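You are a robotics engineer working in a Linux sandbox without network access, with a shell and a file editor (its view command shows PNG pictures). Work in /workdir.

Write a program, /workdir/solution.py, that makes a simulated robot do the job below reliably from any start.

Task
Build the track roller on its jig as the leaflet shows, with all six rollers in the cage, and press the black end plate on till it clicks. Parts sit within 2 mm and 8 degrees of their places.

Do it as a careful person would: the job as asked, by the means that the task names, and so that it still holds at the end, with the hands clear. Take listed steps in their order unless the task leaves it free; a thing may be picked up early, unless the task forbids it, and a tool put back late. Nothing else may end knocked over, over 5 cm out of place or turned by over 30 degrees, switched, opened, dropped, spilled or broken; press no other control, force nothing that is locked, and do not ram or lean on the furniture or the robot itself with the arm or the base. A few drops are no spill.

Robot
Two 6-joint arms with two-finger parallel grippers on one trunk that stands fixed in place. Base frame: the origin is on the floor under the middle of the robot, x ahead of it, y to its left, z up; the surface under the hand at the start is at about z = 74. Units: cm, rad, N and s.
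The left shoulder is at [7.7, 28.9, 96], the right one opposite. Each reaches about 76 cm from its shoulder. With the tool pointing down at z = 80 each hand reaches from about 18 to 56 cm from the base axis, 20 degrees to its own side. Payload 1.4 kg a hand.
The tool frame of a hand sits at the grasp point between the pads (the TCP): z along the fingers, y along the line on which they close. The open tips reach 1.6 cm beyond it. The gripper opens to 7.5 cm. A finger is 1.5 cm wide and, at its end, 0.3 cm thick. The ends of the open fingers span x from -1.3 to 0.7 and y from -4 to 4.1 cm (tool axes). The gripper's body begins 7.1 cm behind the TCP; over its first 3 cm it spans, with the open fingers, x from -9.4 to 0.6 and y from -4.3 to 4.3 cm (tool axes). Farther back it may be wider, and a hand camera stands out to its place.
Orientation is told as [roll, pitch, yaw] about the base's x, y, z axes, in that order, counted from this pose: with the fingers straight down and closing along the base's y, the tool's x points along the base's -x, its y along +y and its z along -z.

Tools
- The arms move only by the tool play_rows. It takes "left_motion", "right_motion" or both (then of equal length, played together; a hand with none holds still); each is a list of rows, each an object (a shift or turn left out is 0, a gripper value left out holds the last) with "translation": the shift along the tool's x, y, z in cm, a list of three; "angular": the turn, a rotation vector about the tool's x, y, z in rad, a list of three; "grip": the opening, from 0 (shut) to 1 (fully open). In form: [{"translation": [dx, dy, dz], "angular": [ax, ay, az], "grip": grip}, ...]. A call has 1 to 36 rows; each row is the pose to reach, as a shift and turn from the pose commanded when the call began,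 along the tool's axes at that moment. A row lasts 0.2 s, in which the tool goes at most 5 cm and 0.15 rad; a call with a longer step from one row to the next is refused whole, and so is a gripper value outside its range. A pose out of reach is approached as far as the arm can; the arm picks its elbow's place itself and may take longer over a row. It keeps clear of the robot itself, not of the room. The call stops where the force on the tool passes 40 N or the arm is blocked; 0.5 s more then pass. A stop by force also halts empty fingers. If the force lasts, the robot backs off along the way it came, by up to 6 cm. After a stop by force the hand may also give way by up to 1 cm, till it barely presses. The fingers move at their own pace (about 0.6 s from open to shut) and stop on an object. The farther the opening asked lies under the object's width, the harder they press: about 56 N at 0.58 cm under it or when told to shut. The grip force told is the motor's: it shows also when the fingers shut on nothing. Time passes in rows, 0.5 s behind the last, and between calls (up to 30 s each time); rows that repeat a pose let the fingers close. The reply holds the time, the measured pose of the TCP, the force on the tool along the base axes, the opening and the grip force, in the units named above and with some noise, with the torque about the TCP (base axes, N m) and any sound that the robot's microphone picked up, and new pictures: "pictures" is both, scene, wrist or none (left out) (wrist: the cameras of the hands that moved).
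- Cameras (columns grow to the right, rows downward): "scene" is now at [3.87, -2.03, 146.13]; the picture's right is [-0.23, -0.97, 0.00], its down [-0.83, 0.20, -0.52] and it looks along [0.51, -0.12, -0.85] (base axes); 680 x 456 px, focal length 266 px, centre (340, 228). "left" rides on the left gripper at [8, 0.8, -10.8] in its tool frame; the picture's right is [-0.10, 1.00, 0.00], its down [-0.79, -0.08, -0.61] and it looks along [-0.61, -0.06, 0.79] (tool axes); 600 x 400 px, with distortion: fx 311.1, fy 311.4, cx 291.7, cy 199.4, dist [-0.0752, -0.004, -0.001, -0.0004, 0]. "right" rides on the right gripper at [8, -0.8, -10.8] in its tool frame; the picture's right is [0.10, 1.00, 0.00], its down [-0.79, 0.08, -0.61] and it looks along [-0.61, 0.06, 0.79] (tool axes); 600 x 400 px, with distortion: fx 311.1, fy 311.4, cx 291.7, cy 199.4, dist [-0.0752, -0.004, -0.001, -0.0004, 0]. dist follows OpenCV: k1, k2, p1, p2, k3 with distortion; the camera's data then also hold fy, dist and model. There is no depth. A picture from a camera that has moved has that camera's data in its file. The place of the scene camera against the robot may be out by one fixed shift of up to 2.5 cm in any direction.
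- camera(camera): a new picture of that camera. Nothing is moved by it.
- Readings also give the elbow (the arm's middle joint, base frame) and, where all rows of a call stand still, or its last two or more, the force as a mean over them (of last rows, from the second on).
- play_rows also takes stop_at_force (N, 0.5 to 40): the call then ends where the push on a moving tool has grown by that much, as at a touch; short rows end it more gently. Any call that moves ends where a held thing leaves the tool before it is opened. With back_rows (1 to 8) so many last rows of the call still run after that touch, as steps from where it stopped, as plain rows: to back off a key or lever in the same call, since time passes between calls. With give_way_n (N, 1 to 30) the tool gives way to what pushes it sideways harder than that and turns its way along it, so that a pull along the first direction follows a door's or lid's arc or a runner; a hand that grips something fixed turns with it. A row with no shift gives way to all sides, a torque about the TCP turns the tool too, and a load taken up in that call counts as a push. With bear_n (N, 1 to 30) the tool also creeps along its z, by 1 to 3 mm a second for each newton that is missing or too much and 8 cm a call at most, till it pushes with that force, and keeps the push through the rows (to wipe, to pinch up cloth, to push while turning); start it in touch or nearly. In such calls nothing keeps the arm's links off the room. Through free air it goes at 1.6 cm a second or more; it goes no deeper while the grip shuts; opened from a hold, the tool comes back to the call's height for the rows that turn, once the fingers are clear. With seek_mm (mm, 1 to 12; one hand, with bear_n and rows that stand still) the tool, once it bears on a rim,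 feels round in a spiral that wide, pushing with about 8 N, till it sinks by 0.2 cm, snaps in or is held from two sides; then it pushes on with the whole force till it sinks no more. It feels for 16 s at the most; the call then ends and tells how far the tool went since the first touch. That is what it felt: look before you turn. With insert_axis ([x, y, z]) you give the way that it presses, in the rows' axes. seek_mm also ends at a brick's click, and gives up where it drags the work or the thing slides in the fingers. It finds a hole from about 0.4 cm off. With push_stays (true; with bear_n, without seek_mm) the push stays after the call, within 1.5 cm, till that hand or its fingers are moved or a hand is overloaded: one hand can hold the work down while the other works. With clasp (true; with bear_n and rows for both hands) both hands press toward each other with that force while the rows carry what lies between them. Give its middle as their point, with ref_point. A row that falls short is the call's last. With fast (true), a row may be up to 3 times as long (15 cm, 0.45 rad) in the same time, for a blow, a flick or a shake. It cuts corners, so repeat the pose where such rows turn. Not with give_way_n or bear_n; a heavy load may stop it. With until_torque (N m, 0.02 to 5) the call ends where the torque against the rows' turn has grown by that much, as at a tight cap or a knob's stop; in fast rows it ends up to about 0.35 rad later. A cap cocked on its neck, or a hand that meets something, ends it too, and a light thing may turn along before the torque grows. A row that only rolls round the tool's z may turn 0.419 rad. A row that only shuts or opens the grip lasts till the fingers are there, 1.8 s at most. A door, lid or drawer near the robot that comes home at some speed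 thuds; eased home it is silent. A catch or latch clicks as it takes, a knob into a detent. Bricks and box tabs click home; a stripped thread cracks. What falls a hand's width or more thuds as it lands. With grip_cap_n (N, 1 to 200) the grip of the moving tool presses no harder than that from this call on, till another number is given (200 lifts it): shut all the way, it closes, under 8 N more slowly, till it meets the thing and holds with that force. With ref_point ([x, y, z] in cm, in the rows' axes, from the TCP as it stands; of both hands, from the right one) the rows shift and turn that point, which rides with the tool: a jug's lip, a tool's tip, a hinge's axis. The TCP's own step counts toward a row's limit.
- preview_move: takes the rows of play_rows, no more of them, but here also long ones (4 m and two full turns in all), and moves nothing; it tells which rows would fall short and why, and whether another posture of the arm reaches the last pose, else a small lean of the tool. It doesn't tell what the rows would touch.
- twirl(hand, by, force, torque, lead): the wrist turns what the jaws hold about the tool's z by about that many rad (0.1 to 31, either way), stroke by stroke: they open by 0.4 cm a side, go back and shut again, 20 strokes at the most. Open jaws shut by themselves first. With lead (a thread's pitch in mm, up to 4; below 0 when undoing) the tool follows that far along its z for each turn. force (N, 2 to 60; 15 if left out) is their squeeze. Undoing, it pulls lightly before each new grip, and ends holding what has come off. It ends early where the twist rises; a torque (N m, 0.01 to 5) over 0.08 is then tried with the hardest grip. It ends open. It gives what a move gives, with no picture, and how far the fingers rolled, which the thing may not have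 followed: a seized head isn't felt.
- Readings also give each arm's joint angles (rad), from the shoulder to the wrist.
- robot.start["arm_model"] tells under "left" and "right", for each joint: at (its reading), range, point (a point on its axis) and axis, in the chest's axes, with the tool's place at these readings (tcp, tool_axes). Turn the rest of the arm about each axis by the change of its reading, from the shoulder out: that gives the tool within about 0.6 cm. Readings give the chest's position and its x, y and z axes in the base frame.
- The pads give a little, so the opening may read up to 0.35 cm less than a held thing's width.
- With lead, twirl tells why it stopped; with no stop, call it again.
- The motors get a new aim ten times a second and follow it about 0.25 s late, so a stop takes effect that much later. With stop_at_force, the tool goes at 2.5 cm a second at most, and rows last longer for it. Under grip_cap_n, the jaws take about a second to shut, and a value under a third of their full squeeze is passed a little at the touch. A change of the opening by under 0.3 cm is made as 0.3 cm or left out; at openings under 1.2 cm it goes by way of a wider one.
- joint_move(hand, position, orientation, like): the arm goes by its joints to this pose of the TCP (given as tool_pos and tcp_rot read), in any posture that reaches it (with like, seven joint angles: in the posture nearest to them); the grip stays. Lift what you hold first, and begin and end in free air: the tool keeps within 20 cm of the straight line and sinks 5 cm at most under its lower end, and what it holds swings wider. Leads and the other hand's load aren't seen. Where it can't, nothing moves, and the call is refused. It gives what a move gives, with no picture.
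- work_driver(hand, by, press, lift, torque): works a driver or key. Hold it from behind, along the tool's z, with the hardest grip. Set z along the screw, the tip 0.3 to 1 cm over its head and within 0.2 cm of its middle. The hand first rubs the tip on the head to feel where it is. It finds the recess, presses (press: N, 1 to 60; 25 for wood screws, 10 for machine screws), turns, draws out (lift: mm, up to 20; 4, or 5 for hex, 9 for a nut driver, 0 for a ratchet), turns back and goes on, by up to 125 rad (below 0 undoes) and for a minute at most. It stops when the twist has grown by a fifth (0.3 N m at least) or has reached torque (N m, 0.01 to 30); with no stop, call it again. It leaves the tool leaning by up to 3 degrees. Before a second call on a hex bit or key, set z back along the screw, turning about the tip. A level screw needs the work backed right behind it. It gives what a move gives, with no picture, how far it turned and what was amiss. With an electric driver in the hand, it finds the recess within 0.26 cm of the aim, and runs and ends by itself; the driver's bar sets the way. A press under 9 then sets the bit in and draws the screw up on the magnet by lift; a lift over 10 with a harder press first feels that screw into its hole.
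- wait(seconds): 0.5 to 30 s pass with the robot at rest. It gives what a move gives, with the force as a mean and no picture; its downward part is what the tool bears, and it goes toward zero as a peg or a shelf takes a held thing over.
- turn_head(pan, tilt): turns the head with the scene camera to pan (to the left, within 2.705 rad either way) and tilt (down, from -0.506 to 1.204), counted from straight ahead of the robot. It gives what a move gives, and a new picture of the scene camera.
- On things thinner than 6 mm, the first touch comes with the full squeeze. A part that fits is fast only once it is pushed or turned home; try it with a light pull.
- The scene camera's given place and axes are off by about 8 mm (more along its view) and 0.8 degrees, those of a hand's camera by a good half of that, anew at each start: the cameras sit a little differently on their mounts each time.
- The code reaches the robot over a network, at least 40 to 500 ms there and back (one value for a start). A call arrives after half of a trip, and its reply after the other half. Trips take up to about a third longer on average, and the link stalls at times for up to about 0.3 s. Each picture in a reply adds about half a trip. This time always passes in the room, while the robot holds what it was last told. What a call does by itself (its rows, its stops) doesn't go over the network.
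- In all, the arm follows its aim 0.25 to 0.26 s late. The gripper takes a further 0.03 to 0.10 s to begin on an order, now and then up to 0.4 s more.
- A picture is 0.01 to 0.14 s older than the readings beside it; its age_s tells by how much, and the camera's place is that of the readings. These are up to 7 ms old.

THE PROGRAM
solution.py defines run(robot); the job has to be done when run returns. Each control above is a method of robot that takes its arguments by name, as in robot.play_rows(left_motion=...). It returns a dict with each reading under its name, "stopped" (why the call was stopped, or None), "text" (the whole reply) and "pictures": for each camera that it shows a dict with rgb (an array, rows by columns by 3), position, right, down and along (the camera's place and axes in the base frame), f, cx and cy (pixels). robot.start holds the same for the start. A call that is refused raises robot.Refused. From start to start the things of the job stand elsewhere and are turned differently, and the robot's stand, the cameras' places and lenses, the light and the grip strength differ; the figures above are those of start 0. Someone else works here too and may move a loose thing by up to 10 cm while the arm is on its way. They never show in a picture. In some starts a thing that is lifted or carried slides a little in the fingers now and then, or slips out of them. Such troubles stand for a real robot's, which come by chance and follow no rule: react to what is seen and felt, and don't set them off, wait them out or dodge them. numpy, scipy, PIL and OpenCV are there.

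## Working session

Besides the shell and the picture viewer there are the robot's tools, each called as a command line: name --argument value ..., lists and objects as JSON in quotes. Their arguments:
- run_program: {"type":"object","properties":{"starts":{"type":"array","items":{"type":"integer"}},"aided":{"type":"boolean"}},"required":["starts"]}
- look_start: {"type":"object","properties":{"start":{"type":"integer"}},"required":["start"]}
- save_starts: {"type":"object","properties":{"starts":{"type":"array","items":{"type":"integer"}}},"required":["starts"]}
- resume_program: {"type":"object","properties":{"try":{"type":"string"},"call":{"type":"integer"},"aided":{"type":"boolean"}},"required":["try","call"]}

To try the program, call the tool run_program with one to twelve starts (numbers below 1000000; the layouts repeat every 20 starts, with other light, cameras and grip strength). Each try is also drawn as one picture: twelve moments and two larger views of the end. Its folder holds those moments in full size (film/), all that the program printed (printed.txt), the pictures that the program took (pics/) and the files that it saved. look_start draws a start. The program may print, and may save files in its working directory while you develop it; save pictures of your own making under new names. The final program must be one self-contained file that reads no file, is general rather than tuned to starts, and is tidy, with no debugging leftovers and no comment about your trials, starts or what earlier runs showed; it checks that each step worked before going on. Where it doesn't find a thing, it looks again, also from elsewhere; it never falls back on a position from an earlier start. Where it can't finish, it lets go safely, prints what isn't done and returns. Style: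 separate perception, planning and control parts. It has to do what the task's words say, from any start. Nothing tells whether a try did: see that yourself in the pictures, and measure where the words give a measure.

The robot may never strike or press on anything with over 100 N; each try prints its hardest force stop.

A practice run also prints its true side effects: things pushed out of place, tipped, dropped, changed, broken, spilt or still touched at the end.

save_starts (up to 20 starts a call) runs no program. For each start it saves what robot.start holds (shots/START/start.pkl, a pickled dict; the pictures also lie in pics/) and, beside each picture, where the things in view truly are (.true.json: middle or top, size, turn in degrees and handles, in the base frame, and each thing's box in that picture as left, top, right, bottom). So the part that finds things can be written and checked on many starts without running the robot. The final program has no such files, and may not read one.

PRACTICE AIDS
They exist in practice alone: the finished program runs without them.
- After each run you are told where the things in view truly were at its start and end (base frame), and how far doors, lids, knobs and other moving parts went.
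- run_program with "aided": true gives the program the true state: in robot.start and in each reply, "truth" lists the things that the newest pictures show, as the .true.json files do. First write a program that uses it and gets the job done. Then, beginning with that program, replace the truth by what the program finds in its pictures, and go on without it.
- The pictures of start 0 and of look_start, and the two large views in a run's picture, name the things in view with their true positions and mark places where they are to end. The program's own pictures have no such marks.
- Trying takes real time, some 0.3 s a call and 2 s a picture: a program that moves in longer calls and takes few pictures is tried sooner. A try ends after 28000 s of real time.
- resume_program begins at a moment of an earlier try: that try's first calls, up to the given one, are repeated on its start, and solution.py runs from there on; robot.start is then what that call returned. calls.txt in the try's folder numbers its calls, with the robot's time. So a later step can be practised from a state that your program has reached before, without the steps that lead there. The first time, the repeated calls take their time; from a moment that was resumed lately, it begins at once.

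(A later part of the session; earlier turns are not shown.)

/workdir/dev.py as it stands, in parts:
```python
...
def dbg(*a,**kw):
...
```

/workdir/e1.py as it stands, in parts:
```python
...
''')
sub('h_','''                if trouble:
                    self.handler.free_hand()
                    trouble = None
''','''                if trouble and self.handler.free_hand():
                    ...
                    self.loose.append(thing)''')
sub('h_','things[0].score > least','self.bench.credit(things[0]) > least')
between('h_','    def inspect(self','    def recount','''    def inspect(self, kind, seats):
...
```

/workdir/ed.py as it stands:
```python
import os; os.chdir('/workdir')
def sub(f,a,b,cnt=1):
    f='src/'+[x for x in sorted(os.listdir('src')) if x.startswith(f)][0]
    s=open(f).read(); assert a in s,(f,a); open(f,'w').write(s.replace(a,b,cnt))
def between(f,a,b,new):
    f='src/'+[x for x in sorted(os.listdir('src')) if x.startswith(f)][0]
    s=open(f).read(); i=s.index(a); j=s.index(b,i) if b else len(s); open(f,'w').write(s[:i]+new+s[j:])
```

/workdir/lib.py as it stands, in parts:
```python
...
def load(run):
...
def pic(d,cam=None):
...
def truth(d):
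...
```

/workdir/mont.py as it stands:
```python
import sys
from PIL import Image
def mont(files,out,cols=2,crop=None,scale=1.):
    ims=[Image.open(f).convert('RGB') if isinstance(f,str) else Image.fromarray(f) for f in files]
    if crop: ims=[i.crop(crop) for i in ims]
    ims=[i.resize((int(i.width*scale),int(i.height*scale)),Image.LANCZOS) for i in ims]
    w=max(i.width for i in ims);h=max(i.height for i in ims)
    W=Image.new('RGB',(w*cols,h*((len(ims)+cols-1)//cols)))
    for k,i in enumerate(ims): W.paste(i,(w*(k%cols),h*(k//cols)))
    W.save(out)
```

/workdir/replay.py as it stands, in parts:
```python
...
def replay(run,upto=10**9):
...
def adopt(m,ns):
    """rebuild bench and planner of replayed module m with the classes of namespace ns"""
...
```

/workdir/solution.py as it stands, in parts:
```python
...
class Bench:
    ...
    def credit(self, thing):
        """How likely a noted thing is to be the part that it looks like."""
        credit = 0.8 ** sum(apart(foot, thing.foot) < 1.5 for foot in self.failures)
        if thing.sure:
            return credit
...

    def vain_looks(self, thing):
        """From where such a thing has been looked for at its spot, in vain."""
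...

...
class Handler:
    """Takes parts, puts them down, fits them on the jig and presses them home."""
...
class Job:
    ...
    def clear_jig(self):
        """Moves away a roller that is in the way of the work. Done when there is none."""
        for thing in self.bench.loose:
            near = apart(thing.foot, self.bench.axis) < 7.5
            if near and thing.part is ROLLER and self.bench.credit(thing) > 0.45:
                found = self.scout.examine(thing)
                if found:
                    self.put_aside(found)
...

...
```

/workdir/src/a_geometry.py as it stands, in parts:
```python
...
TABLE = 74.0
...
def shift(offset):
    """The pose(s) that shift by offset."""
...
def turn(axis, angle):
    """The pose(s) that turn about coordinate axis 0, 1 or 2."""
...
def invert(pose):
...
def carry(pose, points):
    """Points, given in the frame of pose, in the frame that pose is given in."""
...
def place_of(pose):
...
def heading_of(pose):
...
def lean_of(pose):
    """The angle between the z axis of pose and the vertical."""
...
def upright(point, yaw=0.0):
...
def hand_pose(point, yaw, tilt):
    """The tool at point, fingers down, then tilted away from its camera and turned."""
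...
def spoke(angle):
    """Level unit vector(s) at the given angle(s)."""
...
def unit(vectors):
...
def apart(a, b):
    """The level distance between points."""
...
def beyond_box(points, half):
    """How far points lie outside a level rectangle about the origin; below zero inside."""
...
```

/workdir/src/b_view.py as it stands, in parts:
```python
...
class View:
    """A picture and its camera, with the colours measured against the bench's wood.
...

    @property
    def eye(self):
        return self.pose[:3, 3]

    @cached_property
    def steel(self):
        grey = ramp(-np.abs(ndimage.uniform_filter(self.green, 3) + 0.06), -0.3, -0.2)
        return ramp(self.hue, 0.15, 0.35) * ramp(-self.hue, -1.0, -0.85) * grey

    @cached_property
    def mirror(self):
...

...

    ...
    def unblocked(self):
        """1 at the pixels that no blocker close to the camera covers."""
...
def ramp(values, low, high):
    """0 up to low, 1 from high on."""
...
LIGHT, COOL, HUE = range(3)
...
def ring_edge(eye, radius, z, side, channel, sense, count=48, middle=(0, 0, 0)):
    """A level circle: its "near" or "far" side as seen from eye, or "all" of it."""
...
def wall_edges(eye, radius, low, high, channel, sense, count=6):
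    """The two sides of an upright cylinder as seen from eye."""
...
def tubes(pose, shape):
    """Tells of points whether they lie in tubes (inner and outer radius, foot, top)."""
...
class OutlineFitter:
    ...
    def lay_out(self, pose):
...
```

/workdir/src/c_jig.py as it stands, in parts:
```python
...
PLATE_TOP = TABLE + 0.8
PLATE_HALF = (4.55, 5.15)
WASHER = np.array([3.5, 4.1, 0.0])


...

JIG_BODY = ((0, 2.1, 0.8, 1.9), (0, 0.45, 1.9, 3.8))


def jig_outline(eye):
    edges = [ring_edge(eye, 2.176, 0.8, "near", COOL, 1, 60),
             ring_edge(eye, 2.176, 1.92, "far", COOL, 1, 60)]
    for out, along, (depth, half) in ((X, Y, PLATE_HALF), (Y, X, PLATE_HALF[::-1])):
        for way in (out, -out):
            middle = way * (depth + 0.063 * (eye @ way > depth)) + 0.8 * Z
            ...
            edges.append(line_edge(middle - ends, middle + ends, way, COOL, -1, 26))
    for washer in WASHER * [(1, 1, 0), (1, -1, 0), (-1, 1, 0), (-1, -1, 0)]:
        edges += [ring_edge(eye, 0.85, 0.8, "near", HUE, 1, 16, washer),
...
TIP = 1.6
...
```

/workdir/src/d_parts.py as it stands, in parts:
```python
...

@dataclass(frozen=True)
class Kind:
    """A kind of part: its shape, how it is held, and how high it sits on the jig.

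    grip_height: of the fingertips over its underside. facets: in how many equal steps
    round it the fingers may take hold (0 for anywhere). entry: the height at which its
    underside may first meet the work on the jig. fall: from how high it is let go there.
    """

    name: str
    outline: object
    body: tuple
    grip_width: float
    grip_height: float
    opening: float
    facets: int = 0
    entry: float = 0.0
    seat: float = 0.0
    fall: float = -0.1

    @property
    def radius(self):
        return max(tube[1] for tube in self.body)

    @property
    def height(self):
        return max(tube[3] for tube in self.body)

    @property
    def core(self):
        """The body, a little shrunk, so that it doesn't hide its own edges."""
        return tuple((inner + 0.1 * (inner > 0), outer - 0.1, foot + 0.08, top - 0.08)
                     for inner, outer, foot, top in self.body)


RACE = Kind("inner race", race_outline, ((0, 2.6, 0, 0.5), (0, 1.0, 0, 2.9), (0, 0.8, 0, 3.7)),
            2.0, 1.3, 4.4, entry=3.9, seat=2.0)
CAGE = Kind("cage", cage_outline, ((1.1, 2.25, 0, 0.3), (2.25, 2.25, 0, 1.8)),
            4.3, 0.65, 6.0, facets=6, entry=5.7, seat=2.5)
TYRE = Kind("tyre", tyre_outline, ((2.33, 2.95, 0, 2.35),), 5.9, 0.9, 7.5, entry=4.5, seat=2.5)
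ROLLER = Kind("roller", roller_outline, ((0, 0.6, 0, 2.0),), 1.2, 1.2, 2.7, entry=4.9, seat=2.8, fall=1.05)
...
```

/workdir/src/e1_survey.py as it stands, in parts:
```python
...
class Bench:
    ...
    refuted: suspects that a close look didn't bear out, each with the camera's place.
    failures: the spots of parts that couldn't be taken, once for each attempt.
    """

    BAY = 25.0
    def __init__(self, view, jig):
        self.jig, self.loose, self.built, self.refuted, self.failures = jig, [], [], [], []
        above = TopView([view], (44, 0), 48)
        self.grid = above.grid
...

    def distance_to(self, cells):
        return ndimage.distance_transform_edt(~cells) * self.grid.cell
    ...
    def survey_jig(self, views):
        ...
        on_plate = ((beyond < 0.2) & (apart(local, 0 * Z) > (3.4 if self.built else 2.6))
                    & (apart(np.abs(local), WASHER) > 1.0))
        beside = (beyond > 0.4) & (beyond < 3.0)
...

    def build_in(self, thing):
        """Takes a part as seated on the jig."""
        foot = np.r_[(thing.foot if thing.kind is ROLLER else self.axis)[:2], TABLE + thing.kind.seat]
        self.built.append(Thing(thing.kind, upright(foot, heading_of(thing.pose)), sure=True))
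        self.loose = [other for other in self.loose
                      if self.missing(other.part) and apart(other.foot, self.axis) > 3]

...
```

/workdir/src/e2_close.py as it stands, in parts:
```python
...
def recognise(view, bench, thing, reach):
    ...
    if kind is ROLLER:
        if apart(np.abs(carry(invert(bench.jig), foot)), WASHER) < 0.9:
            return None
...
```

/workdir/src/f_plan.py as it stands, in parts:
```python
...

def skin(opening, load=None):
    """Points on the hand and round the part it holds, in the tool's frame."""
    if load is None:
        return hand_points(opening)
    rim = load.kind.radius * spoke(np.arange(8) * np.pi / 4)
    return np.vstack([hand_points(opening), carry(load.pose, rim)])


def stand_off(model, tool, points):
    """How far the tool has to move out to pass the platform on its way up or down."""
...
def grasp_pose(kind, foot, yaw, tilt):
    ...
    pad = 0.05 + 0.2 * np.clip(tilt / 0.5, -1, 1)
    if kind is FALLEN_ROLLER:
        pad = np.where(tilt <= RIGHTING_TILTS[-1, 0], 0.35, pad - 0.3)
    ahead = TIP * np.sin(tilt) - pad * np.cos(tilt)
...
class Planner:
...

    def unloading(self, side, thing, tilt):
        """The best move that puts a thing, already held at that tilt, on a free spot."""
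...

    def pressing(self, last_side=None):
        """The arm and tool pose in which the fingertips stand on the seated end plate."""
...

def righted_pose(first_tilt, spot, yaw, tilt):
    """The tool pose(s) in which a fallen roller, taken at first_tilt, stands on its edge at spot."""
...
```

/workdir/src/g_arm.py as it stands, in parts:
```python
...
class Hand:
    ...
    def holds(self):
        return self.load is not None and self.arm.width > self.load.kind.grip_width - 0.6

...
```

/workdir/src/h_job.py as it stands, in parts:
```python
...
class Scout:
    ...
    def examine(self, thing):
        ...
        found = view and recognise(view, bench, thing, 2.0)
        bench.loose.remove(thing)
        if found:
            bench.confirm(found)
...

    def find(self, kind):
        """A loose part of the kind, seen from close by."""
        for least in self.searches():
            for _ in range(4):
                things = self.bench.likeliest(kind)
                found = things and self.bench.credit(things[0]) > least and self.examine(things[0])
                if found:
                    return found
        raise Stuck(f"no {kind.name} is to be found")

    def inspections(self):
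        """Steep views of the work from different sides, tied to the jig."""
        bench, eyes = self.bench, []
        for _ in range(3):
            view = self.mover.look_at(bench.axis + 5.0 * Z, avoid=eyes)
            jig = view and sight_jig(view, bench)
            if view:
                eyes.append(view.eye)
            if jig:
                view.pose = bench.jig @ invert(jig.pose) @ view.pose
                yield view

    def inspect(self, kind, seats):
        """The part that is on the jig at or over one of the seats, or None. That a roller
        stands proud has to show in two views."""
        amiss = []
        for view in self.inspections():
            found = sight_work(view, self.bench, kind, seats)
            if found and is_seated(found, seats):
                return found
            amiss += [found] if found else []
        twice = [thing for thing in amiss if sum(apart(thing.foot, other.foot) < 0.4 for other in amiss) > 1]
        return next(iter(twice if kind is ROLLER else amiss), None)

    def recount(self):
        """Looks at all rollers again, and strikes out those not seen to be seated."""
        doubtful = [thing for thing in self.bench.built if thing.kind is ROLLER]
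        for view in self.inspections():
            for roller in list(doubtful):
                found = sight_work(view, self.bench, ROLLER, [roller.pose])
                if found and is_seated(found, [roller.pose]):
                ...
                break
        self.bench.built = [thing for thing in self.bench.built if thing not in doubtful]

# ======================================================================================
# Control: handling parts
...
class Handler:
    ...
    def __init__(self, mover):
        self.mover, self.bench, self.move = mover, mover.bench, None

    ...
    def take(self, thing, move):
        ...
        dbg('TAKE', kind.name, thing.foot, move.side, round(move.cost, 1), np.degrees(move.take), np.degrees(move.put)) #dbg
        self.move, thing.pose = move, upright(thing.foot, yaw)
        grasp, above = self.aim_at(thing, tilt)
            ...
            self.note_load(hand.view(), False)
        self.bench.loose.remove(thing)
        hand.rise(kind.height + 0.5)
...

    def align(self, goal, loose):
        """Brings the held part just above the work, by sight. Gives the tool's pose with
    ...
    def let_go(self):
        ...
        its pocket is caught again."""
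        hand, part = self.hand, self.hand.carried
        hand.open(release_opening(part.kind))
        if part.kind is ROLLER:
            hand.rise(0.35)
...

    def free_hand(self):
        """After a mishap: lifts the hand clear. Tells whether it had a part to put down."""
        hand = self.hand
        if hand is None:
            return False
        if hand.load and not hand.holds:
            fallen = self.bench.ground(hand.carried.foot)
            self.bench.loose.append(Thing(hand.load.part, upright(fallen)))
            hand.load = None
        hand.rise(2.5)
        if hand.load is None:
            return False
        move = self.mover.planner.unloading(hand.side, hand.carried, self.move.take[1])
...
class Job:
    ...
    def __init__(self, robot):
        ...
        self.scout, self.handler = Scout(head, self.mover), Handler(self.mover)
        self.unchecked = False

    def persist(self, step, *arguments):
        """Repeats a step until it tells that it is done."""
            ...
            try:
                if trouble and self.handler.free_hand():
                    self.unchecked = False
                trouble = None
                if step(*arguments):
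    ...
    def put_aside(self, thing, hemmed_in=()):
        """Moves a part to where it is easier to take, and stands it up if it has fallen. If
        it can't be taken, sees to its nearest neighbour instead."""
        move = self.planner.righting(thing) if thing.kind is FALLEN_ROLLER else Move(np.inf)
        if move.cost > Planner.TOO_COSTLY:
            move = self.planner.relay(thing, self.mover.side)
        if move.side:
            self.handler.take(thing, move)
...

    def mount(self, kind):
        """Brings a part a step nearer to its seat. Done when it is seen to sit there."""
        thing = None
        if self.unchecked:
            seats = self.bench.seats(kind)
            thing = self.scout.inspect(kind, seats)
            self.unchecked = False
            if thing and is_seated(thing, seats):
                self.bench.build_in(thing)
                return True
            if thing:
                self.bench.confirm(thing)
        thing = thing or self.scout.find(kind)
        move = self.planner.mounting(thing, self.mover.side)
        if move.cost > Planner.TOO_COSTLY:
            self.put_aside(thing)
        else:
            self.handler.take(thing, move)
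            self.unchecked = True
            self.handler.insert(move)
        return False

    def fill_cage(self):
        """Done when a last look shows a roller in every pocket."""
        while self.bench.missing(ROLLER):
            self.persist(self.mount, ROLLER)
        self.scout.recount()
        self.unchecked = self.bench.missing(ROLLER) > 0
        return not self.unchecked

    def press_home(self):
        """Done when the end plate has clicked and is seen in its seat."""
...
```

```bash
cd /workdir && cat > src/e3_astray.py <<'EOF'

# ======================================================================================
# Perception: parts that have fallen askew
# ======================================================================================

LEAST_EVIDENCE = 0.085


def edge_field(view, bench):
    """At each pixel an edge's clarity (0 to 1), as a complex number turned by twice the
    angle of the edge's normal. The edges of the jig and the work are left out."""
    field = 0
    for channel, faintest in ((np.sqrt(view.light + 0.05), 0.02), (view.hue, 0.06)):
        across, down = (ndimage.gaussian_filter(channel, 0.8, order) for order in ((0, 1), (1, 0)))
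        field = field + ((across + 1j * down) / faintest) ** 2
    strength, known = np.abs(field) + 1e-6, np.zeros_like(field)
    cores = [tubes(thing.pose, thing.kind.core) for thing in bench.built] + [tubes(bench.jig, JIG_BODY)]
    for pose, outline in [(bench.jig, jig_outline)] + [(thing.pose, thing.kind.contour) for thing in bench.built]:
        _, pixels, normals, _ = OutlineFitter(view, outline, (), cores).lay_out(pose)
        for step in range(-3, 4):
            columns, rows = np.rint(pixels + step * normals[:, ::-1] * [1, -1]).astype(int).T
            known[rows, columns] = (normals @ [1, 1j]) ** 2
    known = 4 * ndimage.gaussian_filter(known, 1.3)
    explained = ramp((field * known.conj()).real / strength / np.maximum(np.abs(known), 1), 0.3, 0.7)
    return field / (1 + strength) * strength / ndimage.maximum_filter(strength, 3) * (1 - explained)


class Silhouettes:
    """How a part shows from any angle to its axis. Points are complex numbers about its
    middle, with its axis along the real ones: first those on its edges, then some within."""

    ON_EDGES, WITHIN, STEP = 48, 16, np.radians(3)

    def __init__(self, kind):
        aspects = [self.aspect(kind, angle) for angle in np.arange(self.STEP / 2, np.pi + self.STEP, self.STEP)]
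        self.points, self.normals, lengths = (np.array(column, np.complex64) for column in zip(*aspects))
        self.weights = np.sqrt(lengths.real / lengths.real.mean())

    def aspect(self, kind, angle):
        """The points, their edges' normals (at twice their angles), and the edges' length."""
        frame = shift(kind.height / 2 * Z) @ turn(1, angle)
        eye = carry(frame, 20 * Z)
        rows = kind.contour(eye)
        rays = rows[:, None, :3] + unit(eye - rows[:, None, :3]) * np.arange(0.05, 7, 0.05)[:, None]
        rows = rows[~tubes(np.eye(4), kind.core)(rays).any(1)]
        points, further = (local @ [-1, 1j, 0] / (1 - local[:, 2] / 20) for local in (
            carry(invert(frame), rows[:, :3] + way) for way in (0, 0.1 * rows[:, 3:6])))
        lengths = np.cumsum(np.abs(further - points))
        chosen = np.searchsorted(lengths, (np.arange(self.ON_EDGES) + 0.5) / self.ON_EDGES * lengths[-1])
        spots = np.random.default_rng(0).uniform(-1.4, 1.4, (600, 3)) * (X + Y) * kind.radius
        rays = carry(frame, spots[:, None] + np.arange(-3, 3, 0.1)[:, None] * Z)
        within = spots[tubes(np.eye(4), kind.bulk)(rays).any(1)] @ [-1, 1j, 0]
        return (np.r_[points[chosen], np.resize(within, self.WITHIN)],
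                -np.exp(2j * np.angle(further - points))[chosen], lengths[-1])

    def scores(self, view, edges, off_colour, middles, axes):
        """How well a view bears out the part with each of the middles and axes. Edges that
        all run one way count for nothing."""
        ahead = unit(view.eye - middles)
        aspect = (np.arccos(np.clip((ahead * axes).sum(1), -1, 1)) / self.STEP).astype(int)
        side = unit(np.cross(axes, ahead))
        origin, up, right = ((view.pixels(middles + way) @ [1, 1j]).astype(np.complex64)[:, None]
                             for way in (0, np.cross(ahead, side), side))
        pixels = origin + (up - origin) * self.points[aspect].real + (right - origin) * self.points[aspect].imag
        columns, rows = (np.clip(part + 0.5, 0, size - 1).astype(np.int32)
                         for part, size in zip((pixels.real, pixels.imag), view.size))
        normals, count = self.normals[aspect] * np.exp(2j * np.angle(up - origin)), self.ON_EDGES
        support = (edges[rows[:, :count], columns[:, :count]] * normals.conj()).real
        return (self.weights[aspect] * (support.mean(1) - np.abs((support * normals).mean(1)))
                - 0.15 * off_colour[rows[:, count:], columns[:, count:]].mean(1))


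class Rummage:
    """Finds a part that lies at any lean, from several views. Many random poses compete
    and are bettered step by step, while the pictures' edges are blurred ever less."""

    # How many poses go on, the blur in pixels, and the length of their steps.
    ROUNDS = ((6000, 3.0, 0.18), (3000, 2.5, 0.15), (1500, 2.0, 0.12), (800, 1.5, 0.09),
              (400, 1.2, 0.06), (200, 0.8, 0.05), (200, 0.6, 0.03), (200, 0.6, 0.02))

    def __init__(self, views, bench, kind):
        self.views, self.bench, self.kind, self.silhouettes = views, bench, kind, Silhouettes(kind)
        self.rng = np.random.default_rng(0)
        self.edges, self.off_colours = [], []
        for view in views:
            shown = np.pad(view.unblocked[2:-2, 2:-2], 2)
            colour = {CAGE: view.brass, ROLLER: view.steel}.get(kind, view.mirror)
            self.edges.append((edge_field(view, bench) * shown).astype(np.complex64))
            self.off_colours.append((1 - colour) * shown + 0.5 * (1 - shown))

    def poses(self, middles, axes):
        """Poses with these middles and axes, whose y is level."""
        leaning = turn(2, np.arctan2(axes[:, 1], axes[:, 0])) @ turn(1, np.arccos(np.clip(axes[:, 2], -1, 1)))
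        return shift(middles) @ leaning @ shift(-self.kind.height / 2 * Z)

    def guesses(self, point, reach, count=400000):
        """Middles and axes at which the part could rest on the bench or the work."""
        kind, random = self.kind, self.rng.random
        axes = unit(self.rng.normal(size=(count, 3)))
        middles = point * (X + Y) + reach * random((count, 1)) * spoke(2 * np.pi * random(count))
        lowest = np.max([radius * np.hypot(*axes.T[:2]) - (z - kind.height / 2) * axes[:, 2]
                         for radius, z in kind.corners], axis=0)
        lift = np.where(apart(middles, self.bench.axis) < kind.radius + 2.2, 5.2 * random(count), 1.2 * random(count) ** 2)
        return middles + (TABLE + lowest + lift)[:, None] * Z, axes

    def scores(self, middles, axes, edges):
        batches = np.array_split(np.arange(len(middles)), len(middles) // 4000 + 1)
        return np.concatenate([np.mean([self.silhouettes.scores(*sight, middles[batch], axes[batch])
                                        for sight in zip(self.views, edges, self.off_colours)], axis=0)
                               for batch in batches])

    def clashes(self, middles, axes, play):
        """A penalty for reaching by more than play into the table, the jig or the work."""
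        depths = self.bench.depths(carried(self.poses(middles, axes), self.kind.skin))
        return 0.5 * np.maximum(depths.max(1) - play, 0)

    def search(self, point, reach):
        """The things that the views show within reach of the point, the likeliest first."""
        middles, axes = self.guesses(point, reach)
        scale = np.sqrt(max(self.kind.radius, 1.2) / 2.6)
        for count, blur, step in self.ROUNDS:
            edges = [ndimage.gaussian_filter(field, scale * blur) * max(scale * blur, 1) ** 0.7 for field in self.edges]
            scores, play = self.scores(middles, axes, edges), 0.15 + 1.7 * step
            best = np.argsort(-scores)[:4 * count]
            scores[best] -= self.clashes(middles[best], axes[best], play)
            best = best[np.argsort(-scores[best])[:count]]
            middles, axes, scores = middles[best], axes[best], scores[best]
            for _ in range(16):
                moved = middles + step * scale * self.rng.normal(size=middles.shape)
                turned = unit(axes + 0.5 * step / scale * self.rng.normal(size=axes.shape))
                trials = self.scores(moved, turned, edges)
                trials[trials > scores] -= self.clashes(moved[trials > scores], turned[trials > scores], play)
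                better = trials > scores
                middles[better], axes[better], scores[better] = moved[better], turned[better], trials[better]
        if self.kind in (TYRE, ROLLER):
            axes *= np.sign(axes[:, 2:])
        things = []
        for score, pose in sorted(zip(scores, self.poses(middles, axes)), key=lambda pair: -pair[0]):
            thing = Thing(self.kind, pose, float(score))
            if score > LEAST_EVIDENCE and all(apart(thing.middle, other.middle) > self.kind.radius for other in things):
                things.append(thing)
        dbg('rummage', self.kind.name, scores.max(), [(t.score, t.middle - self.bench.axis, np.degrees(lean_of(t.pose))) for t in things[:3]]) #dbg
        return things
EOF
python - <<'EOF'
from ed import *
between('d_parts','@dataclass(frozen=True)\nclass Kind','PARTS = ','''@dataclass(frozen=True)
class Kind:
    """A kind of part: its shape, how it is held, and how high it sits on the jig.

    body: its tubes (inner and outer radius, foot, top). rims: the circles (radius, height)
    that show as edges. grip_height: of the fingertips over its underside. waist: where on
    its axis it is gripped when it lies askew. facets: in how many equal steps round it the
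    fingers may take hold (0 for anywhere). entry: the height at which its underside may
    first meet the work on the jig. fall: from how high it is let go there.
    """

    name: str
    outline: object
    body: tuple
    grip_width: float
    grip_height: float
    opening: float
    rims: tuple = ()
    waist: float = 0.0
    facets: int = 0
    entry: float = 0.0
    seat: float = 0.0
    fall: float = -0.1

    @property
    def radius(self):
        return max(tube[1] for tube in self.body)

    @property
    def height(self):
        return max(tube[3] for tube in self.body)

    @property
    def core(self):
        """The body, a little shrunk, so that it doesn't hide its own edges."""
        return tuple((inner + 0.1 * (inner > 0), outer - 0.1, foot + 0.08, top - 0.08)
                     for inner, outer, foot, top in self.body)

    @property
    def bulk(self):
        """Tubes that are mostly filled with the part's stuff."""
        return ((1.2, 2.15, 0, 1.4),) if self.outline is cage_outline else self.core

    @property
    def corners(self):
        return [(outer, z) for _, outer, foot, top in self.body for z in (foot, top)]

    @property
    def skin(self):
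        """Points on the part's rims and in its walls."""
        walls = [((inner + outer) / 2, (foot + top) / 2) for inner, outer, foot, top in self.body]
        return np.vstack([radius * spoke(np.arange(12) * np.pi / 6) + z * Z for radius, z in self.corners + walls])

    def contour(self, eye):
        """An outline that holds from every side."""
        return np.vstack([ring_edge(eye, radius, z, "all", LIGHT, 0, int(60 * radius)) for radius, z in self.rims]
                         + [wall_edges(eye, outer, foot, top, LIGHT, 0, int(10 * (top - foot)))
                            for _, outer, foot, top in self.body])


RACE = Kind("inner race", race_outline, body=((0, 2.6, 0, 0.5), (0, 1.0, 0, 2.9), (0, 0.8, 0, 3.7)),
            rims=((2.6, 0), (2.6, 0.5), (1.0, 0.5), (1.0, 2.9), (0.8, 3.7), (0.49, 3.7), (0.49, 0)),
            grip_width=2.0, grip_height=1.3, opening=4.4, waist=0.25, entry=3.9, seat=2.0)
CAGE = Kind("cage", cage_outline, body=((1.1, 2.25, 0, 0.3), (2.25, 2.25, 0, 1.8)),
            rims=((2.25, 0), (2.25, 0.3), (1.1, 0), (1.1, 0.3)),
            grip_width=4.3, grip_height=0.65, opening=6.0, waist=0.25, facets=6, entry=5.7, seat=2.5)
TYRE = Kind("tyre", tyre_outline, body=((2.33, 2.95, 0, 2.35),),
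            rims=((2.93, 0), (2.93, 2.35), (2.33, 0), (2.33, 2.35)),
            grip_width=5.9, grip_height=0.9, opening=7.5, waist=1.3, entry=4.5, seat=2.5)
ROLLER = Kind("roller", roller_outline, body=((0, 0.6, 0, 2.0),), rims=((0.6, 0.05), (0.6, 1.95)),
              grip_width=1.2, grip_height=1.2, opening=2.7, waist=1.55, entry=4.9, seat=2.8, fall=1.05)
FALLEN_ROLLER = Kind("fallen roller", None, body=((0, 1.1, 0, 1.2),),
                     grip_width=1.2, grip_height=0.2, opening=2.7, facets=2)
END_PLATE = Kind("end plate", end_plate_outline, body=((0.85, 2.6, 0, 0.8),),
                 rims=((2.6, 0), (2.6, 0.8), (0.85, 0), (0.85, 0.8), (1.5, 0.8), (1.7, 0.8)),
                 grip_width=5.2, grip_height=0.15, opening=6.9, waist=0.4, entry=5.7, seat=4.9)
''')
sub('d_parts','''    @property
    def part(self):''','''    @property
    def middle(self):
        return carry(self.pose, self.kind.height / 2 * Z)

    @property
    def askew(self):
        return lean_of(self.pose) > 0.15

    @property
    def part(self):''')
sub('e1','''    def distance_to(self, cells):''','''    def depths(self, points):
        """How deep points lie in the table, the jig or the work; below zero outside."""
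        heights = points[..., 2]
        on_plate = -beyond_box(carry(invert(self.jig), points), PLATE_HALF)
        depths = [TABLE - heights, np.minimum(on_plate, PLATE_TOP - heights)]
        for pose, body in [(self.jig, JIG_BODY)] + [(thing.pose, thing.kind.body) for thing in self.built]:
            radius, z = apart(points, place_of(pose)), heights - pose[2, 3]
            depths += [np.min([outer - radius, radius - (inner or -outer), z - foot, top - z], axis=0)
                       for inner, outer, foot, top in body]
        return np.max(depths, axis=0)

    def distance_to(self, cells):''')
EOF
cat > t46.py <<'EOF'
from t41 import *
KIND={k.name:k for k in PARTS}
def views_of(c):
    vs=[]
    for d in c['ds']:
        v=View(pic(d),d['pose'],[hand_blocker(d['tool'],d['width']+0.1)]); v.unblocked; v.pose=d['insp']['tied']; v.rgb=pic(d)['rgb']; vs.append(v)
    return vs
def truths(c):
    J=c['ds'][0]['insp']['jig']; T=[t for e in c['ds'] for t in truth(e)]
    b=[t for t in T if t['name']=='roller block'][0]
    to=J@invert(upright(np.r_[b['centre'][:2],74],np.radians(b['yaw']+90))@shift([1.5,13.5,0]))
    return [(carry(to,t['centre']),t['tilt']) for t in T if t['name']==NAMES[c['kind']]]
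def bench_of(c):
    I=c['ds'][0]['insp']; B=Bench.__new__(Bench); B.jig=I['jig']; B.built=[Thing(KIND[n],p) for n,p in I['built']]; return B
def job(c):
    kind=KIND[c['kind']]; B=bench_of(c); t=time.time(); T=truths(c)
    out=Rummage(views_of(c),B,kind).search(B.axis,7 if kind is ROLLER else 11); t=time.time()-t
    def f(o):
        e,tt=min([(np.linalg.norm(o.middle-p),tt) for p,tt in T]); return '%.2f e%.1f t%.0f/%d'%(o.score,e,np.degrees(lean_of(o.pose)),tt)
    return f"{c['run'][-3:]} {c['n']} {c['kind']} {t:.0f}s "+' | '.join(f(o) for o in out[:3])
if __name__=='__main__':
    from multiprocessing import Pool
    with Pool() as p: print('\n'.join(p.map(job,list(cases(sys.argv[1])),1)))
EOF
OMP_NUM_THREADS=1 python t46.py 026
```

```text
200 85 inner race 8s 
201 167 tyre 7s 0.21 e0.2 t20/24
205 82 inner race 8s 0.30 e0.0 t43/44 | 0.22 e5.8 t7/44
206 173 roller 6s 0.13 e7.1 t13/32 | 0.13 e8.1 t13/32 | 0.12 e0.3 t38/32
206 270 roller 6s 0.15 e6.6 t15/0 | 0.13 e0.7 t38/0 | 0.11 e4.8 t20/0
206 432 end plate 7s 0.24 e0.1 t160/162
209 107 inner race 8s 0.26 e0.2 t132/132 | 0.16 e3.4 t44/132
215 164 tyre 6s 0.24 e0.2 t7/172
216 168 tyre 6s 0.18 e0.2 t29/32
218 186 roller 6s 0.14 e0.1 t62/66 | 0.12 e5.3 t13/0 | 0.12 e5.0 t18/66
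218 255 roller 6s 0.13 e5.2 t12/57 | 0.13 e0.4 t75/57 | 0.09 e4.6 t15/0
218 328 roller 6s 0.15 e0.3 t34/51 | 0.13 e0.3 t72/56 | 0.12 e5.1 t10/56
218 365 end plate 7s 0.47 e0.1 t10/11
220 177 roller 6s 0.13 e7.0 t24/56 | 0.12 e7.3 t20/56 | 0.11 e0.1 t55/56
220 241 roller 7s 0.17 e0.1 t49/50 | 0.16 e6.0 t15/0 | 0.11 e5.1 t15/65
220 325 roller 6s 0.19 e0.5 t25/0 | 0.17 e0.3 t14/0 | 0.15 e0.2 t83/80
220 363 end plate 7s 0.25 e0.1 t57/60
221 148 cage 7s 
225 85 inner race 8s 0.35 e0.1 t34/36 | 0.21 e10.7 t8/36
226 181 roller 6s 0.17 e0.2 t61/55 | 0.13 e7.9 t14/55 | 0.10 e0.7 t52/55
226 249 roller 6s 0.20 e0.1 t45/49 | 0.14 e6.6 t15/0 | 0.12 e6.5 t15/49
226 334 roller 6s 0.15 e0.5 t28/0 | 0.13 e0.2 t51/47 | 0.12 e6.0 t24/0
```

```bash
cd /workdir && python - <<'EOF'
from ed import *
sub('c_jig','''WASHER = np.array([3.5, 4.1, 0.0])
''','''WASHERS = np.array([(x, y, 0) for x in (-3.5, 3.5) for y in (-4.1, 4.1)])
''')
sub('c_jig','''WASHER * [(1, 1, 0), (1, -1, 0), (-1, 1, 0), (-1, -1, 0)]''','WASHERS')
sub('c_jig','''JIG_BODY = ((0, 2.1, 0.8, 1.9), (0, 0.45, 1.9, 3.8))
''','''JIG_BODY = ((0, 2.1, 0.8, 1.9), (0, 0.45, 1.9, 3.8))
BOLT_BODY = ((0, 0.85, 0, 0.97), (0, 0.6, 0, 1.4))


def off_bolts(jig, points):
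    """The level distance from points to the nearest of the jig's bolts."""
    return np.min([apart(points, bolt) for bolt in carry(jig, WASHERS)], axis=0)
''')
sub('e1','''& (apart(np.abs(local), WASHER) > 1.0))''','''& (off_bolts(np.eye(4), local) > 1.0))''')
sub('e2','''apart(np.abs(carry(invert(bench.jig), foot)), WASHER) < 0.9''','''off_bolts(bench.jig, foot) < 0.9''')
sub('e1','''        for pose, body in [(self.jig, JIG_BODY)] + [(thing.pose, thing.kind.body) for thing in self.built]:
''','''        for pose, body in ([(self.jig, JIG_BODY)] + [(pose, BOLT_BODY) for pose in self.jig @ shift(WASHERS)]
                           + [(thing.pose, thing.kind.body) for thing in self.built]):
''')
sub('e1','''    failures: the spots of parts that couldn't be taken, once for each attempt.
''','''    failures: the spots of parts that couldn't be taken, once for each attempt.
    lost: a part that left the fingers and hasn't been seen since, as it was last held.
''')
sub('e1','''        self.jig, self.loose, self.built, self.refuted, self.failures = jig, [], [], [], []
''','''        self.jig, self.lost = jig, None
        self.loose, self.built, self.refuted, self.failures = [], [], [], []
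''')
sub('e3','''LEAST_EVIDENCE = 0.085


''','')
sub('e3','''    def search(self, point, reach):
        """The things that the views show within reach of the point, the likeliest first."""''','''    def search(self, point, reach, least):
        """The things within reach of the point that score over least, the likeliest first."""''')
sub('e3','score > LEAST_EVIDENCE','score > least')

# planning
between('f_plan','def skin(opening','def stand_off','''def skin(opening, load=None):
    """Points on the hand and on the part it holds, in the tool's frame."""
    return np.vstack([hand_points(opening)] + ([carry(load.pose, load.kind.skin)] if load else []))


''')
between('f_plan','    def unloading(','    def pressing(','''    def rescue(self, thing):
        """The arm and tool pose that take a part lying askew across its level diameter, so that
        a tilt of the hand will set it up. A roller may have to be pinched lengthwise instead."""
        kind, axis = thing.kind, thing.pose[:3, 2]
        yaws, tilts, bites = (values.ravel() for values in np.meshgrid(
            heading_of(thing.pose) + np.radians(np.arange(0, 360, 10)), np.radians(np.arange(-35, 56, 5)),
            (-0.2, 0, 0.2, 0.4, 0.7)))
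        tools = hand_pose(carry(thing.pose, kind.waist * Z), yaws, tilts) @ shift(np.outer(bites - TIP, Z))
        axes = axis @ tools[:, :3, :3]
        upright_tilts = np.arctan2(-axes[:, 0], -axes[:, 2])
        dislike = np.where(np.abs(axes[:, 1]) < 0.12, 3 * (upright_tilts - 0.1) ** 2 + 20 * np.abs(axes[:, 1]), np.inf)
        if kind is ROLLER:
            dislike[np.abs(np.sin(yaws - heading_of(thing.pose))) > 0.99] = 12
        dislike += np.interp(bites, (-0.2, 0.2, 0.7), (30 if kind is ROLLER else np.inf, 3, 0))
        tools, dislike = tools[np.isfinite(dislike)], dislike[np.isfinite(dislike)]
        costs = {side: dislike + self.cost(side, tools, rescue_opening(kind), thing) for side in self.models}
        return self.cheapest(dict.fromkeys(costs, tools), costs)

    def unloading(self, side, load):
        """The tool pose that puts the held part on a free spot, as upright as may be; or None."""
        yaws, tilts = (values.ravel() for values in np.meshgrid(
            np.radians(np.arange(0, 360, 20)), np.radians(np.arange(-55, 76, 2.5))))
        tools = hand_pose(0 * Z, yaws, tilts)
        parts = tools @ load.pose
        hand, part = (carried(*points)[..., 2].min(1) for points in (
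            (tools, hand_points(FULL_OPENING)), (parts, load.kind.skin)))
        falls = np.maximum(part - hand + np.where(np.abs(tilts - 0.15) < 0.7, 0.15, 0.7), 0)
        leans = np.arccos(np.clip(parts[:, 2, 2], -1, 1))
        if load.kind is ROLLER:
            leans = np.minimum(leans, np.abs(leans - np.pi / 2) + 0.5)
        dislike = 10 * leans + 3 * falls
        tools = shift(np.outer(falls - part, Z) - place_of(parts) * (X + Y)) @ tools
        likely = dislike < dislike.min() + 4
        spots = self.free_spots(Thing(load.kind, upright(self.bench.axis)), 12)
        if not spots:
            return None
        tools = np.vstack([shift(spot) @ tools[likely] for spot in spots])
        costs = np.tile(dislike[likely], len(spots)) + self.cost(side, tools, rescue_opening(load.kind))
        return self.cheapest({side: tools}, {side: costs})[1]

''')
sub('f_plan','''def righted_pose(''','''def rescue_opening(kind):
    return min(2 * kind.radius + 2.0, FULL_OPENING)


def righted_pose(''')

# control
between('h_job','    def find(self, kind):','    def inspect(self, kind, seats):','''    def find(self, kind):
        """A loose part of the kind, seen from close by."""
        lost, self.bench.lost = self.bench.lost, None
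        found = lost and self.trace(lost)
        if found and found.part is kind:
            return found
        for least in self.searches():
            for _ in range(4):
                things = self.bench.likeliest(kind)
                found = things and self.bench.credit(things[0]) > least and self.examine(things[0])
                if found:
                    return found
        found = self.rummage(kind, self.bench.axis)
        if found:
            return found
        raise Stuck(f"no {kind.name} is to be found")

    def trace(self, lost):
        """Looks for a part where it left the fingers. Gives it, or None."""
        if apart(lost.middle, self.bench.axis) < 6:
            return self.rummage(lost.part, self.bench.axis)
        return self.examine(Thing(lost.part, upright(self.bench.ground(lost.middle)))) or self.rummage(lost.part, lost.middle)

    def rummage(self, kind, point):
        """A part that lies in whatever way near the point, or None."""
        bench = self.bench
        views = list(self.views_round(point, 4))
        for guess in Rummage(views, bench, kind).search(point, 7 if kind is ROLLER else 11, 0.02)[:3] if views else ():
            found, ground = None, bench.ground(guess.middle)
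            if guess.middle[2] - ground[2] < kind.height / 2 + 0.3 and (kind is ROLLER or lean_of(guess.pose) < 0.3):
                found = self.examine(Thing(kind, upright(ground)))
            if found is None and (guess.askew or guess.foot[2] > ground[2] + 0.3):
                views = list(self.views_round(guess.middle, 4))
                found = next(iter(views and Rummage(views, bench, kind).search(guess.middle, 1.2, 0.1)), None)
            if found and bench.credit(Thing(kind, found.pose, sure=True)) > 0.6:
                return found
        return None

    def views_round(self, point, count, tied=False):
        """Steep views of a point from different sides, tied to the jig where they show it.
        tied: leave out the others."""
        bench, eyes = self.bench, []
        for _ in range(count):
            view = self.mover.look_at(np.r_[point[:2], TABLE + 5], avoid=eyes)
            if view is None:
                return
            eyes.append(view.eye)
            jig = sight_jig(view, bench)
            if jig:
                view.move_to(bench.jig @ invert(jig.pose) @ view.pose)
            if jig or not tied:
                yield view

''')
sub('h_job','self.inspections()','self.views_round(self.bench.axis, 3, tied=True)',2)
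sub('h_job','''view.move_to(bench.jig @ invert(jig.pose) @ view.pose)''','''view.pose = bench.jig @ invert(jig.pose) @ view.pose''')
sub('h_job','''        bench.loose.remove(thing)
        if found:''','''        bench.forget(thing)
        if found:''')
sub('h_job','self.bench.loose.remove(thing)','self.bench.forget(thing)')
sub('e1','''    def build_in(self''','''    def forget(self, thing):
        self.loose = [other for other in self.loose if other is not thing]

    def build_in(self''')
sub('h_job','''self.mover, self.bench, self.move = mover, mover.bench, None''','''self.mover, self.bench = mover, mover.bench''')
sub('h_job','''self.move, thing.pose = move, upright(thing.foot, yaw)''','''thing.pose = upright(thing.foot, yaw)''')
sub('h_job','''    def align(self, goal, loose):''','''    def rescue(self, thing):
        """Lifts a part from where it lies askew, and puts it on the table."""
        kind = thing.kind
        self.bench.lost = thing
        self.bench.failures.append(thing.foot)
        side, grasp = self.mover.planner.rescue(thing)
        if side is None:
            raise Mishap(f"the fallen {kind.name} is out of reach")
        hand, above = self.mover.use(side), shift((kind.radius + 1.0) * Z)
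        self.mover.approach(above @ grasp, rescue_opening(kind))
        self.mover.look()
        hand.settle(above @ grasp, 0.07)
        hand.stroke(grasp)
        hand.view() #dbg
        hand.move_fingers(0)
        dbg('RESCUE', kind.name, side, 'shut', hand.arm.width, 10 * (place_of(hand.tool) - place_of(grasp))) #dbg
        hand.view() #dbg
        if hand.arm.width < 2 * kind.radius - 0.6:
            hand.open(rescue_opening(kind))
            raise Mishap(f"the fingers missed the fallen {kind.name}")
        hand.load = Thing(kind, invert(hand.tool) @ thing.pose)
        hand.rise(kind.radius + 2.5)
        self.unload()

    def unload(self):
        """Puts the held part on a free spot, where it may still have to tip onto its foot."""
        hand, kind = self.hand, self.hand.load.kind
        tool = self.mover.planner.unloading(hand.side, hand.load)
        if tool is None:
            raise Stuck(f"there is no room for the {kind.name}")
        self.mover.approach(shift(1.0 * Z) @ tool)
        hand.stroke(tool, 0.2)
        self.bench.lost = hand.carried
        dbg('  unload', np.degrees(lean_of(hand.carried.pose)), hand.carried.middle) #dbg
        hand.view() #dbg
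        hand.open(rescue_opening(kind))
        hand.rise(2 * kind.radius + 1.0)

    def align(self, goal, loose):''')
between('h_job','    def free_hand(self):','# =====','''    def free_hand(self):
        """After a mishap: lifts the hand clear, and puts down what it still holds."""
        hand = self.hand
        if hand is None:
            return
        if hand.load and not hand.holds:
            self.bench.lost, hand.load = hand.carried, None
        hand.rise(2.5)
        if hand.load:
            self.unload()

''')
sub('h_job','''        hand, part = self.hand, self.hand.carried
        hand.open(release_opening(part.kind))''','''        hand, part = self.hand, self.hand.carried
        self.bench.lost = part
        hand.open(release_opening(part.kind))''')
sub('h_job','''                if trouble and self.handler.free_hand():
                    self.unchecked = False
                trouble = None''','''                if trouble:
                    self.handler.free_hand()
                trouble = None''')
between('h_job','    def mount(self, kind):','    def press_home','''    def mount(self, kind):
        """Brings a part a step nearer to its seat. Done when it is seen to sit there."""
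        bench, thing = self.bench, None
        if bench.lost and apart(bench.lost.middle, bench.axis) < 6:
            seats = bench.seats(kind)
            thing = self.scout.inspect(kind, seats)
            if thing and is_seated(thing, seats):
                bench.build_in(thing)
                return True
            if thing:
                bench.confirm(thing)
        thing = thing or self.scout.find(kind)
        move = self.planner.mounting(thing, self.mover.side)
        if move.cost > Planner.TOO_COSTLY:
            self.put_aside(thing)
        else:
            self.handler.take(thing, move)
            self.handler.insert(move)
        return False

    def fill_cage(self):
        """Done when a last look shows a roller in every pocket."""
        while self.bench.missing(ROLLER):
            self.persist(self.mount, ROLLER)
        self.scout.recount()
        return not self.bench.missing(ROLLER)

''')
sub('h_job','''        self.unchecked = False

    def persist''','''        self.clicks_before = 0

    def persist''')
sub('h_job','''        self.bench.built = [thing for thing in self.bench.built if thing not in doubtful]
''','''        self.bench.built = [thing for thing in self.bench.built if thing not in doubtful]
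        self.bench.lost = next(iter(doubtful), None)
''')
sub('h_job','''        it can't be taken, sees to its nearest neighbour instead."""
''','''        it can't be taken, sees to its nearest neighbour instead."""
        if thing.askew:
            self.handler.rescue(thing)
            return
''')
sub('f_plan','''        if kind is FALLEN_ROLLER:
            return Move(np.inf)''','''        if kind is FALLEN_ROLLER or thing.askew:
            return Move(np.inf)''')
sub('e1','''        self.built.append(Thing(thing.kind, upright(foot, heading_of(thing.pose)), sure=True))
''','''        self.built.append(Thing(thing.kind, upright(foot, heading_of(thing.pose)), sure=True))
        self.lost = None
''')
sub('h_job','''        self.bench.forget(thing)
        hand.rise(kind.height + 0.5)''','''        self.bench.forget(thing)
        self.bench.lost = None
        hand.rise(kind.height + 0.5)''')
sub('g_arm','''        return self.load is not None and self.arm.width > self.load.kind.grip_width - 0.6''','''        return self.load is not None and self.arm.width > self.load.kind.grip_width - 0.6''')
EOF
grep -n "unchecked\|WASHER\b" src/*.py
```

```text
(no output)
```

```bash
cd /workdir && python - <<'EOF'
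from ed import *
sub('h_job','''        lost, self.bench.lost = self.bench.lost, None
        found = lost and self.trace(lost)
        if found and found.part is kind:
            return found''','''        found = self.trace()
        if found and (found.askew or found.part is kind):
            return found''')
between('h_job','    def trace(self, lost):','    def views_round','''    def trace(self):
        """Looks for the lost part where it left the fingers. Gives it, or None."""
        bench = self.bench
        lost, bench.lost = bench.lost, None
        if lost is None:
            return None
        if apart(lost.middle, bench.axis) < 6:
            return self.rummage(lost.part, bench.axis)
        return (self.examine(Thing(lost.part, upright(bench.ground(lost.middle))))
                or self.rummage(lost.part, lost.middle))

    def rummage(self, kind, point):
        """A part that lies in whatever way near the point, or None."""
        bench = self.bench
        for guess in self.search_round(kind, point, 7 if kind is ROLLER else 11, 0.02)[:3]:
            found, ground = None, bench.ground(guess.middle)
            flat = guess.middle[2] - ground[2] < kind.height / 2 + 0.3
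            if flat and (kind is ROLLER or lean_of(guess.pose) < 0.3):
                found = self.examine(Thing(kind, upright(ground)))
            if found is None and (guess.askew or not flat):
                found = next(iter(self.search_round(kind, guess.middle, 1.2, 0.1)), None)
            if found and bench.failures_at(found.foot) < 3:
                return found
        return None

    def search_round(self, kind, point, reach, least):
        views = list(self.views_round(point, 4))
        return Rummage(views, self.bench, kind).search(point, reach, least) if views else []

''')
sub('e1','''        credit = 0.8 ** sum(apart(foot, thing.foot) < 1.5 for foot in self.failures)
''','''        credit = 0.8 ** self.failures_at(thing.foot)
''')
sub('e1','''    def vain_looks(self''','''    def failures_at(self, point):
        return sum(apart(foot, point) < 1.5 for foot in self.failures)

    def vain_looks(self''')
sub('h_job','''        """Moves away a roller that is in the way of the work. Done when there is none."""
''','''        """Moves away a roller that is in the way of the work. Done when there is none."""
        found = self.scout.trace()
        if found and found.askew:
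            self.put_aside(found)
            return False
''')
sub('h_job','''        hand.stroke(tool, 0.2)
        self.bench.lost''','''        hand.stroke(shift(-0.1 * Z) @ tool, 0.2)
        self.bench.lost''')
sub('h_job','''        views = list(self.views_round(point, 4))
''','''        views = list(self.views_round(point, 4))
        dbg(search=dict(kind=kind.name, point=point, reach=reach, poses=[v.pose for v in views], jig=self.bench.jig, built=[(t.kind.name, t.pose) for t in self.bench.built])) #dbg
''')
EOF
cat > dev_drop.py <<'EOF'

real_insert=Handler.insert
DROPS={}
def insert(self,move):
    hand,kind=self.hand,self.hand.load.kind
    if not DROPS:
        DROPS['rng']=rng=np.random.default_rng(int(abs(sum(LOG.start['left_tool_pos'])*1000+sum(LOG.start['right_tool_pos'])*77700)))
        DROPS['todo']=PLAN(rng)
    rng=DROPS['rng']; key=(kind.name,6-self.bench.missing(ROLLER) if kind is ROLLER else 0)
    if key not in DROPS['todo']: return real_insert(self,move)
    DROPS['todo'].remove(key)
    goal=upright(place_of(move.goal),move.put[0])
    off=rng.uniform(0.2,1.2 if kind is ROLLER else 1.6)*spoke(rng.uniform(0,6.3))+(TABLE+kind.entry+rng.uniform(0.7,3.0)-goal[2,3])*Z
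    self.mover.approach(shift(off)@goal@invert(hand.load.pose))
    load=hand.load; dbg('DROPPED',kind.name,off); hand.open(kind.opening); hand.move_fingers(0); hand.load=load
    raise Mishap('test drop')
Handler.insert=insert
def PLAN(rng): return [('inner race',0),('cage',0),('tyre',0),('end plate',0)]+[('roller',int(k)) for k in rng.permutation(6)[:2]]
EOF
sed -i 's/; hand.move_fingers(0); hand.load=load/; hand.rise(2.0); hand.move_fingers(0); hand.load=load/' dev_drop.py
cat src/*.py dev.py dev_drop.py > solution.py; python -c "import solution"
cat > t47.py <<'EOF'
from lib import *
from replay import *
m=replay('025_start144',104); B,P=adopt(m,globals()); B.lost=None
for kind,lean,h in ((RACE,43,0),(RACE,119,0),(END_PLATE,180,0),(END_PLATE,12,0),(CAGE,180,0),(TYRE,90,0)):
    pose=turn(2,1.0)@turn(1,np.radians(lean)); pose=shift(np.r_[36,-32+20*(kind is RACE),74-carry(pose,kind.skin)[:,2].min()]+[6*(kind is RACE),0,0])@pose
    th=Thing(kind,pose); t=time.time(); side,g=P.rescue(th)
    if side is None: print(kind.name,lean,None); continue
    load=Thing(kind,invert(g)@pose); t1=time.time(); put=P.unloading(side,load)
    print(kind.name,lean,side,'tool z',g[:3,2],'put',put[:3,2],put[:3,3],'lean %.0f'%np.degrees(lean_of(put@load.pose)),'fall %.2f'%(carry(put@load.pose,kind.skin)[:,2].min()-74),'%.1f %.1f s'%(t1-t,time.time()-t1))
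EOF
python t47.py
```

```text
inner race 43 right tool z [-0.09 -0.15 -0.98] put [ 0.41  0.35 -0.84] [49.91 -5.21 75.82] lean 0 fall 0.54 0.2 0.9 s
inner race 119 left tool z [-0.41 -0.64 -0.64] put [-0.41 -0.35 -0.84] [31.46 13.02 76.51] lean 37 fall 0.00 0.1 0.6 s
end plate 180 right tool z [ 0.41  0.64 -0.64] put [ 0.57 -0.21 -0.79] [40.66 12.85 77.33] lean 93 fall 0.00 0.6 0.3 s
end plate 12 right tool z [ 0.09  0.15 -0.98] put [ 0.29  0.25 -0.92] [50.13 -5.02 75.86] lean 0 fall 0.60 0.3 1.1 s
cage 180 right tool z [ 0.41  0.64 -0.64] put [ 0.54 -0.2  -0.82] [40.55 12.89 77.11] lean 95 fall 0.00 0.6 0.4 s
tyre 90 right tool z [-0.27 -0.42 -0.87] put [ 0.4   0.69 -0.61] [53.33  9.13 76.22] lean 8 fall 0.00 0.1 0.4 s
```

```bash
cd /workdir && python - <<'EOF'
from ed import *
sub('f_plan','np.radians(np.arange(-55, 76, 2.5))','np.radians(np.arange(-70, 76, 2.5))')
sub('f_plan','''        dislike = 10 * leans + 3 * falls
''','''        dislike = 10 * leans + 30 * np.maximum(leans - 1.15, 0) + 3 * falls
''')
sub('f_plan','np.where(np.abs(tilts - 0.15) < 0.7, 0.15, 0.7)','np.where(np.abs(tilts - 0.15) < 0.7, 0.15, 0.9)')
EOF
python t47.py; cat src/*.py dev.py dev_drop.py > solution.py; python -c "import solution"
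```

```text
inner race 43 right tool z [-0.09 -0.15 -0.98] put [ 0.41  0.35 -0.84] [49.91 -5.21 75.82] lean 0 fall 0.54 0.2 1.0 s
inner race 119 left tool z [-0.41 -0.64 -0.64] put [-0.41 -0.35 -0.84] [31.46 13.02 76.52] lean 37 fall 0.01 0.1 0.6 s
end plate 180 right tool z [ 0.41  0.64 -0.64] put [ 0.45 -0.78 -0.42] [ 51.77 -25.21  81.43] lean 65 fall 4.53 0.6 0.3 s
end plate 12 right tool z [ 0.09  0.15 -0.98] put [ 0.29  0.25 -0.92] [50.13 -5.02 75.86] lean 0 fall 0.60 0.3 1.1 s
cage 180 right tool z [ 0.41  0.64 -0.64] put [ 0.68 -0.57 -0.46] [53.17 -6.04 81.07] lean 68 fall 4.48 0.6 0.3 s
tyre 90 right tool z [-0.27 -0.42 -0.87] put [ 0.38  0.66 -0.64] [53.37  9.2  76.39] lean 10 fall 0.02 0.1 0.4 s
```

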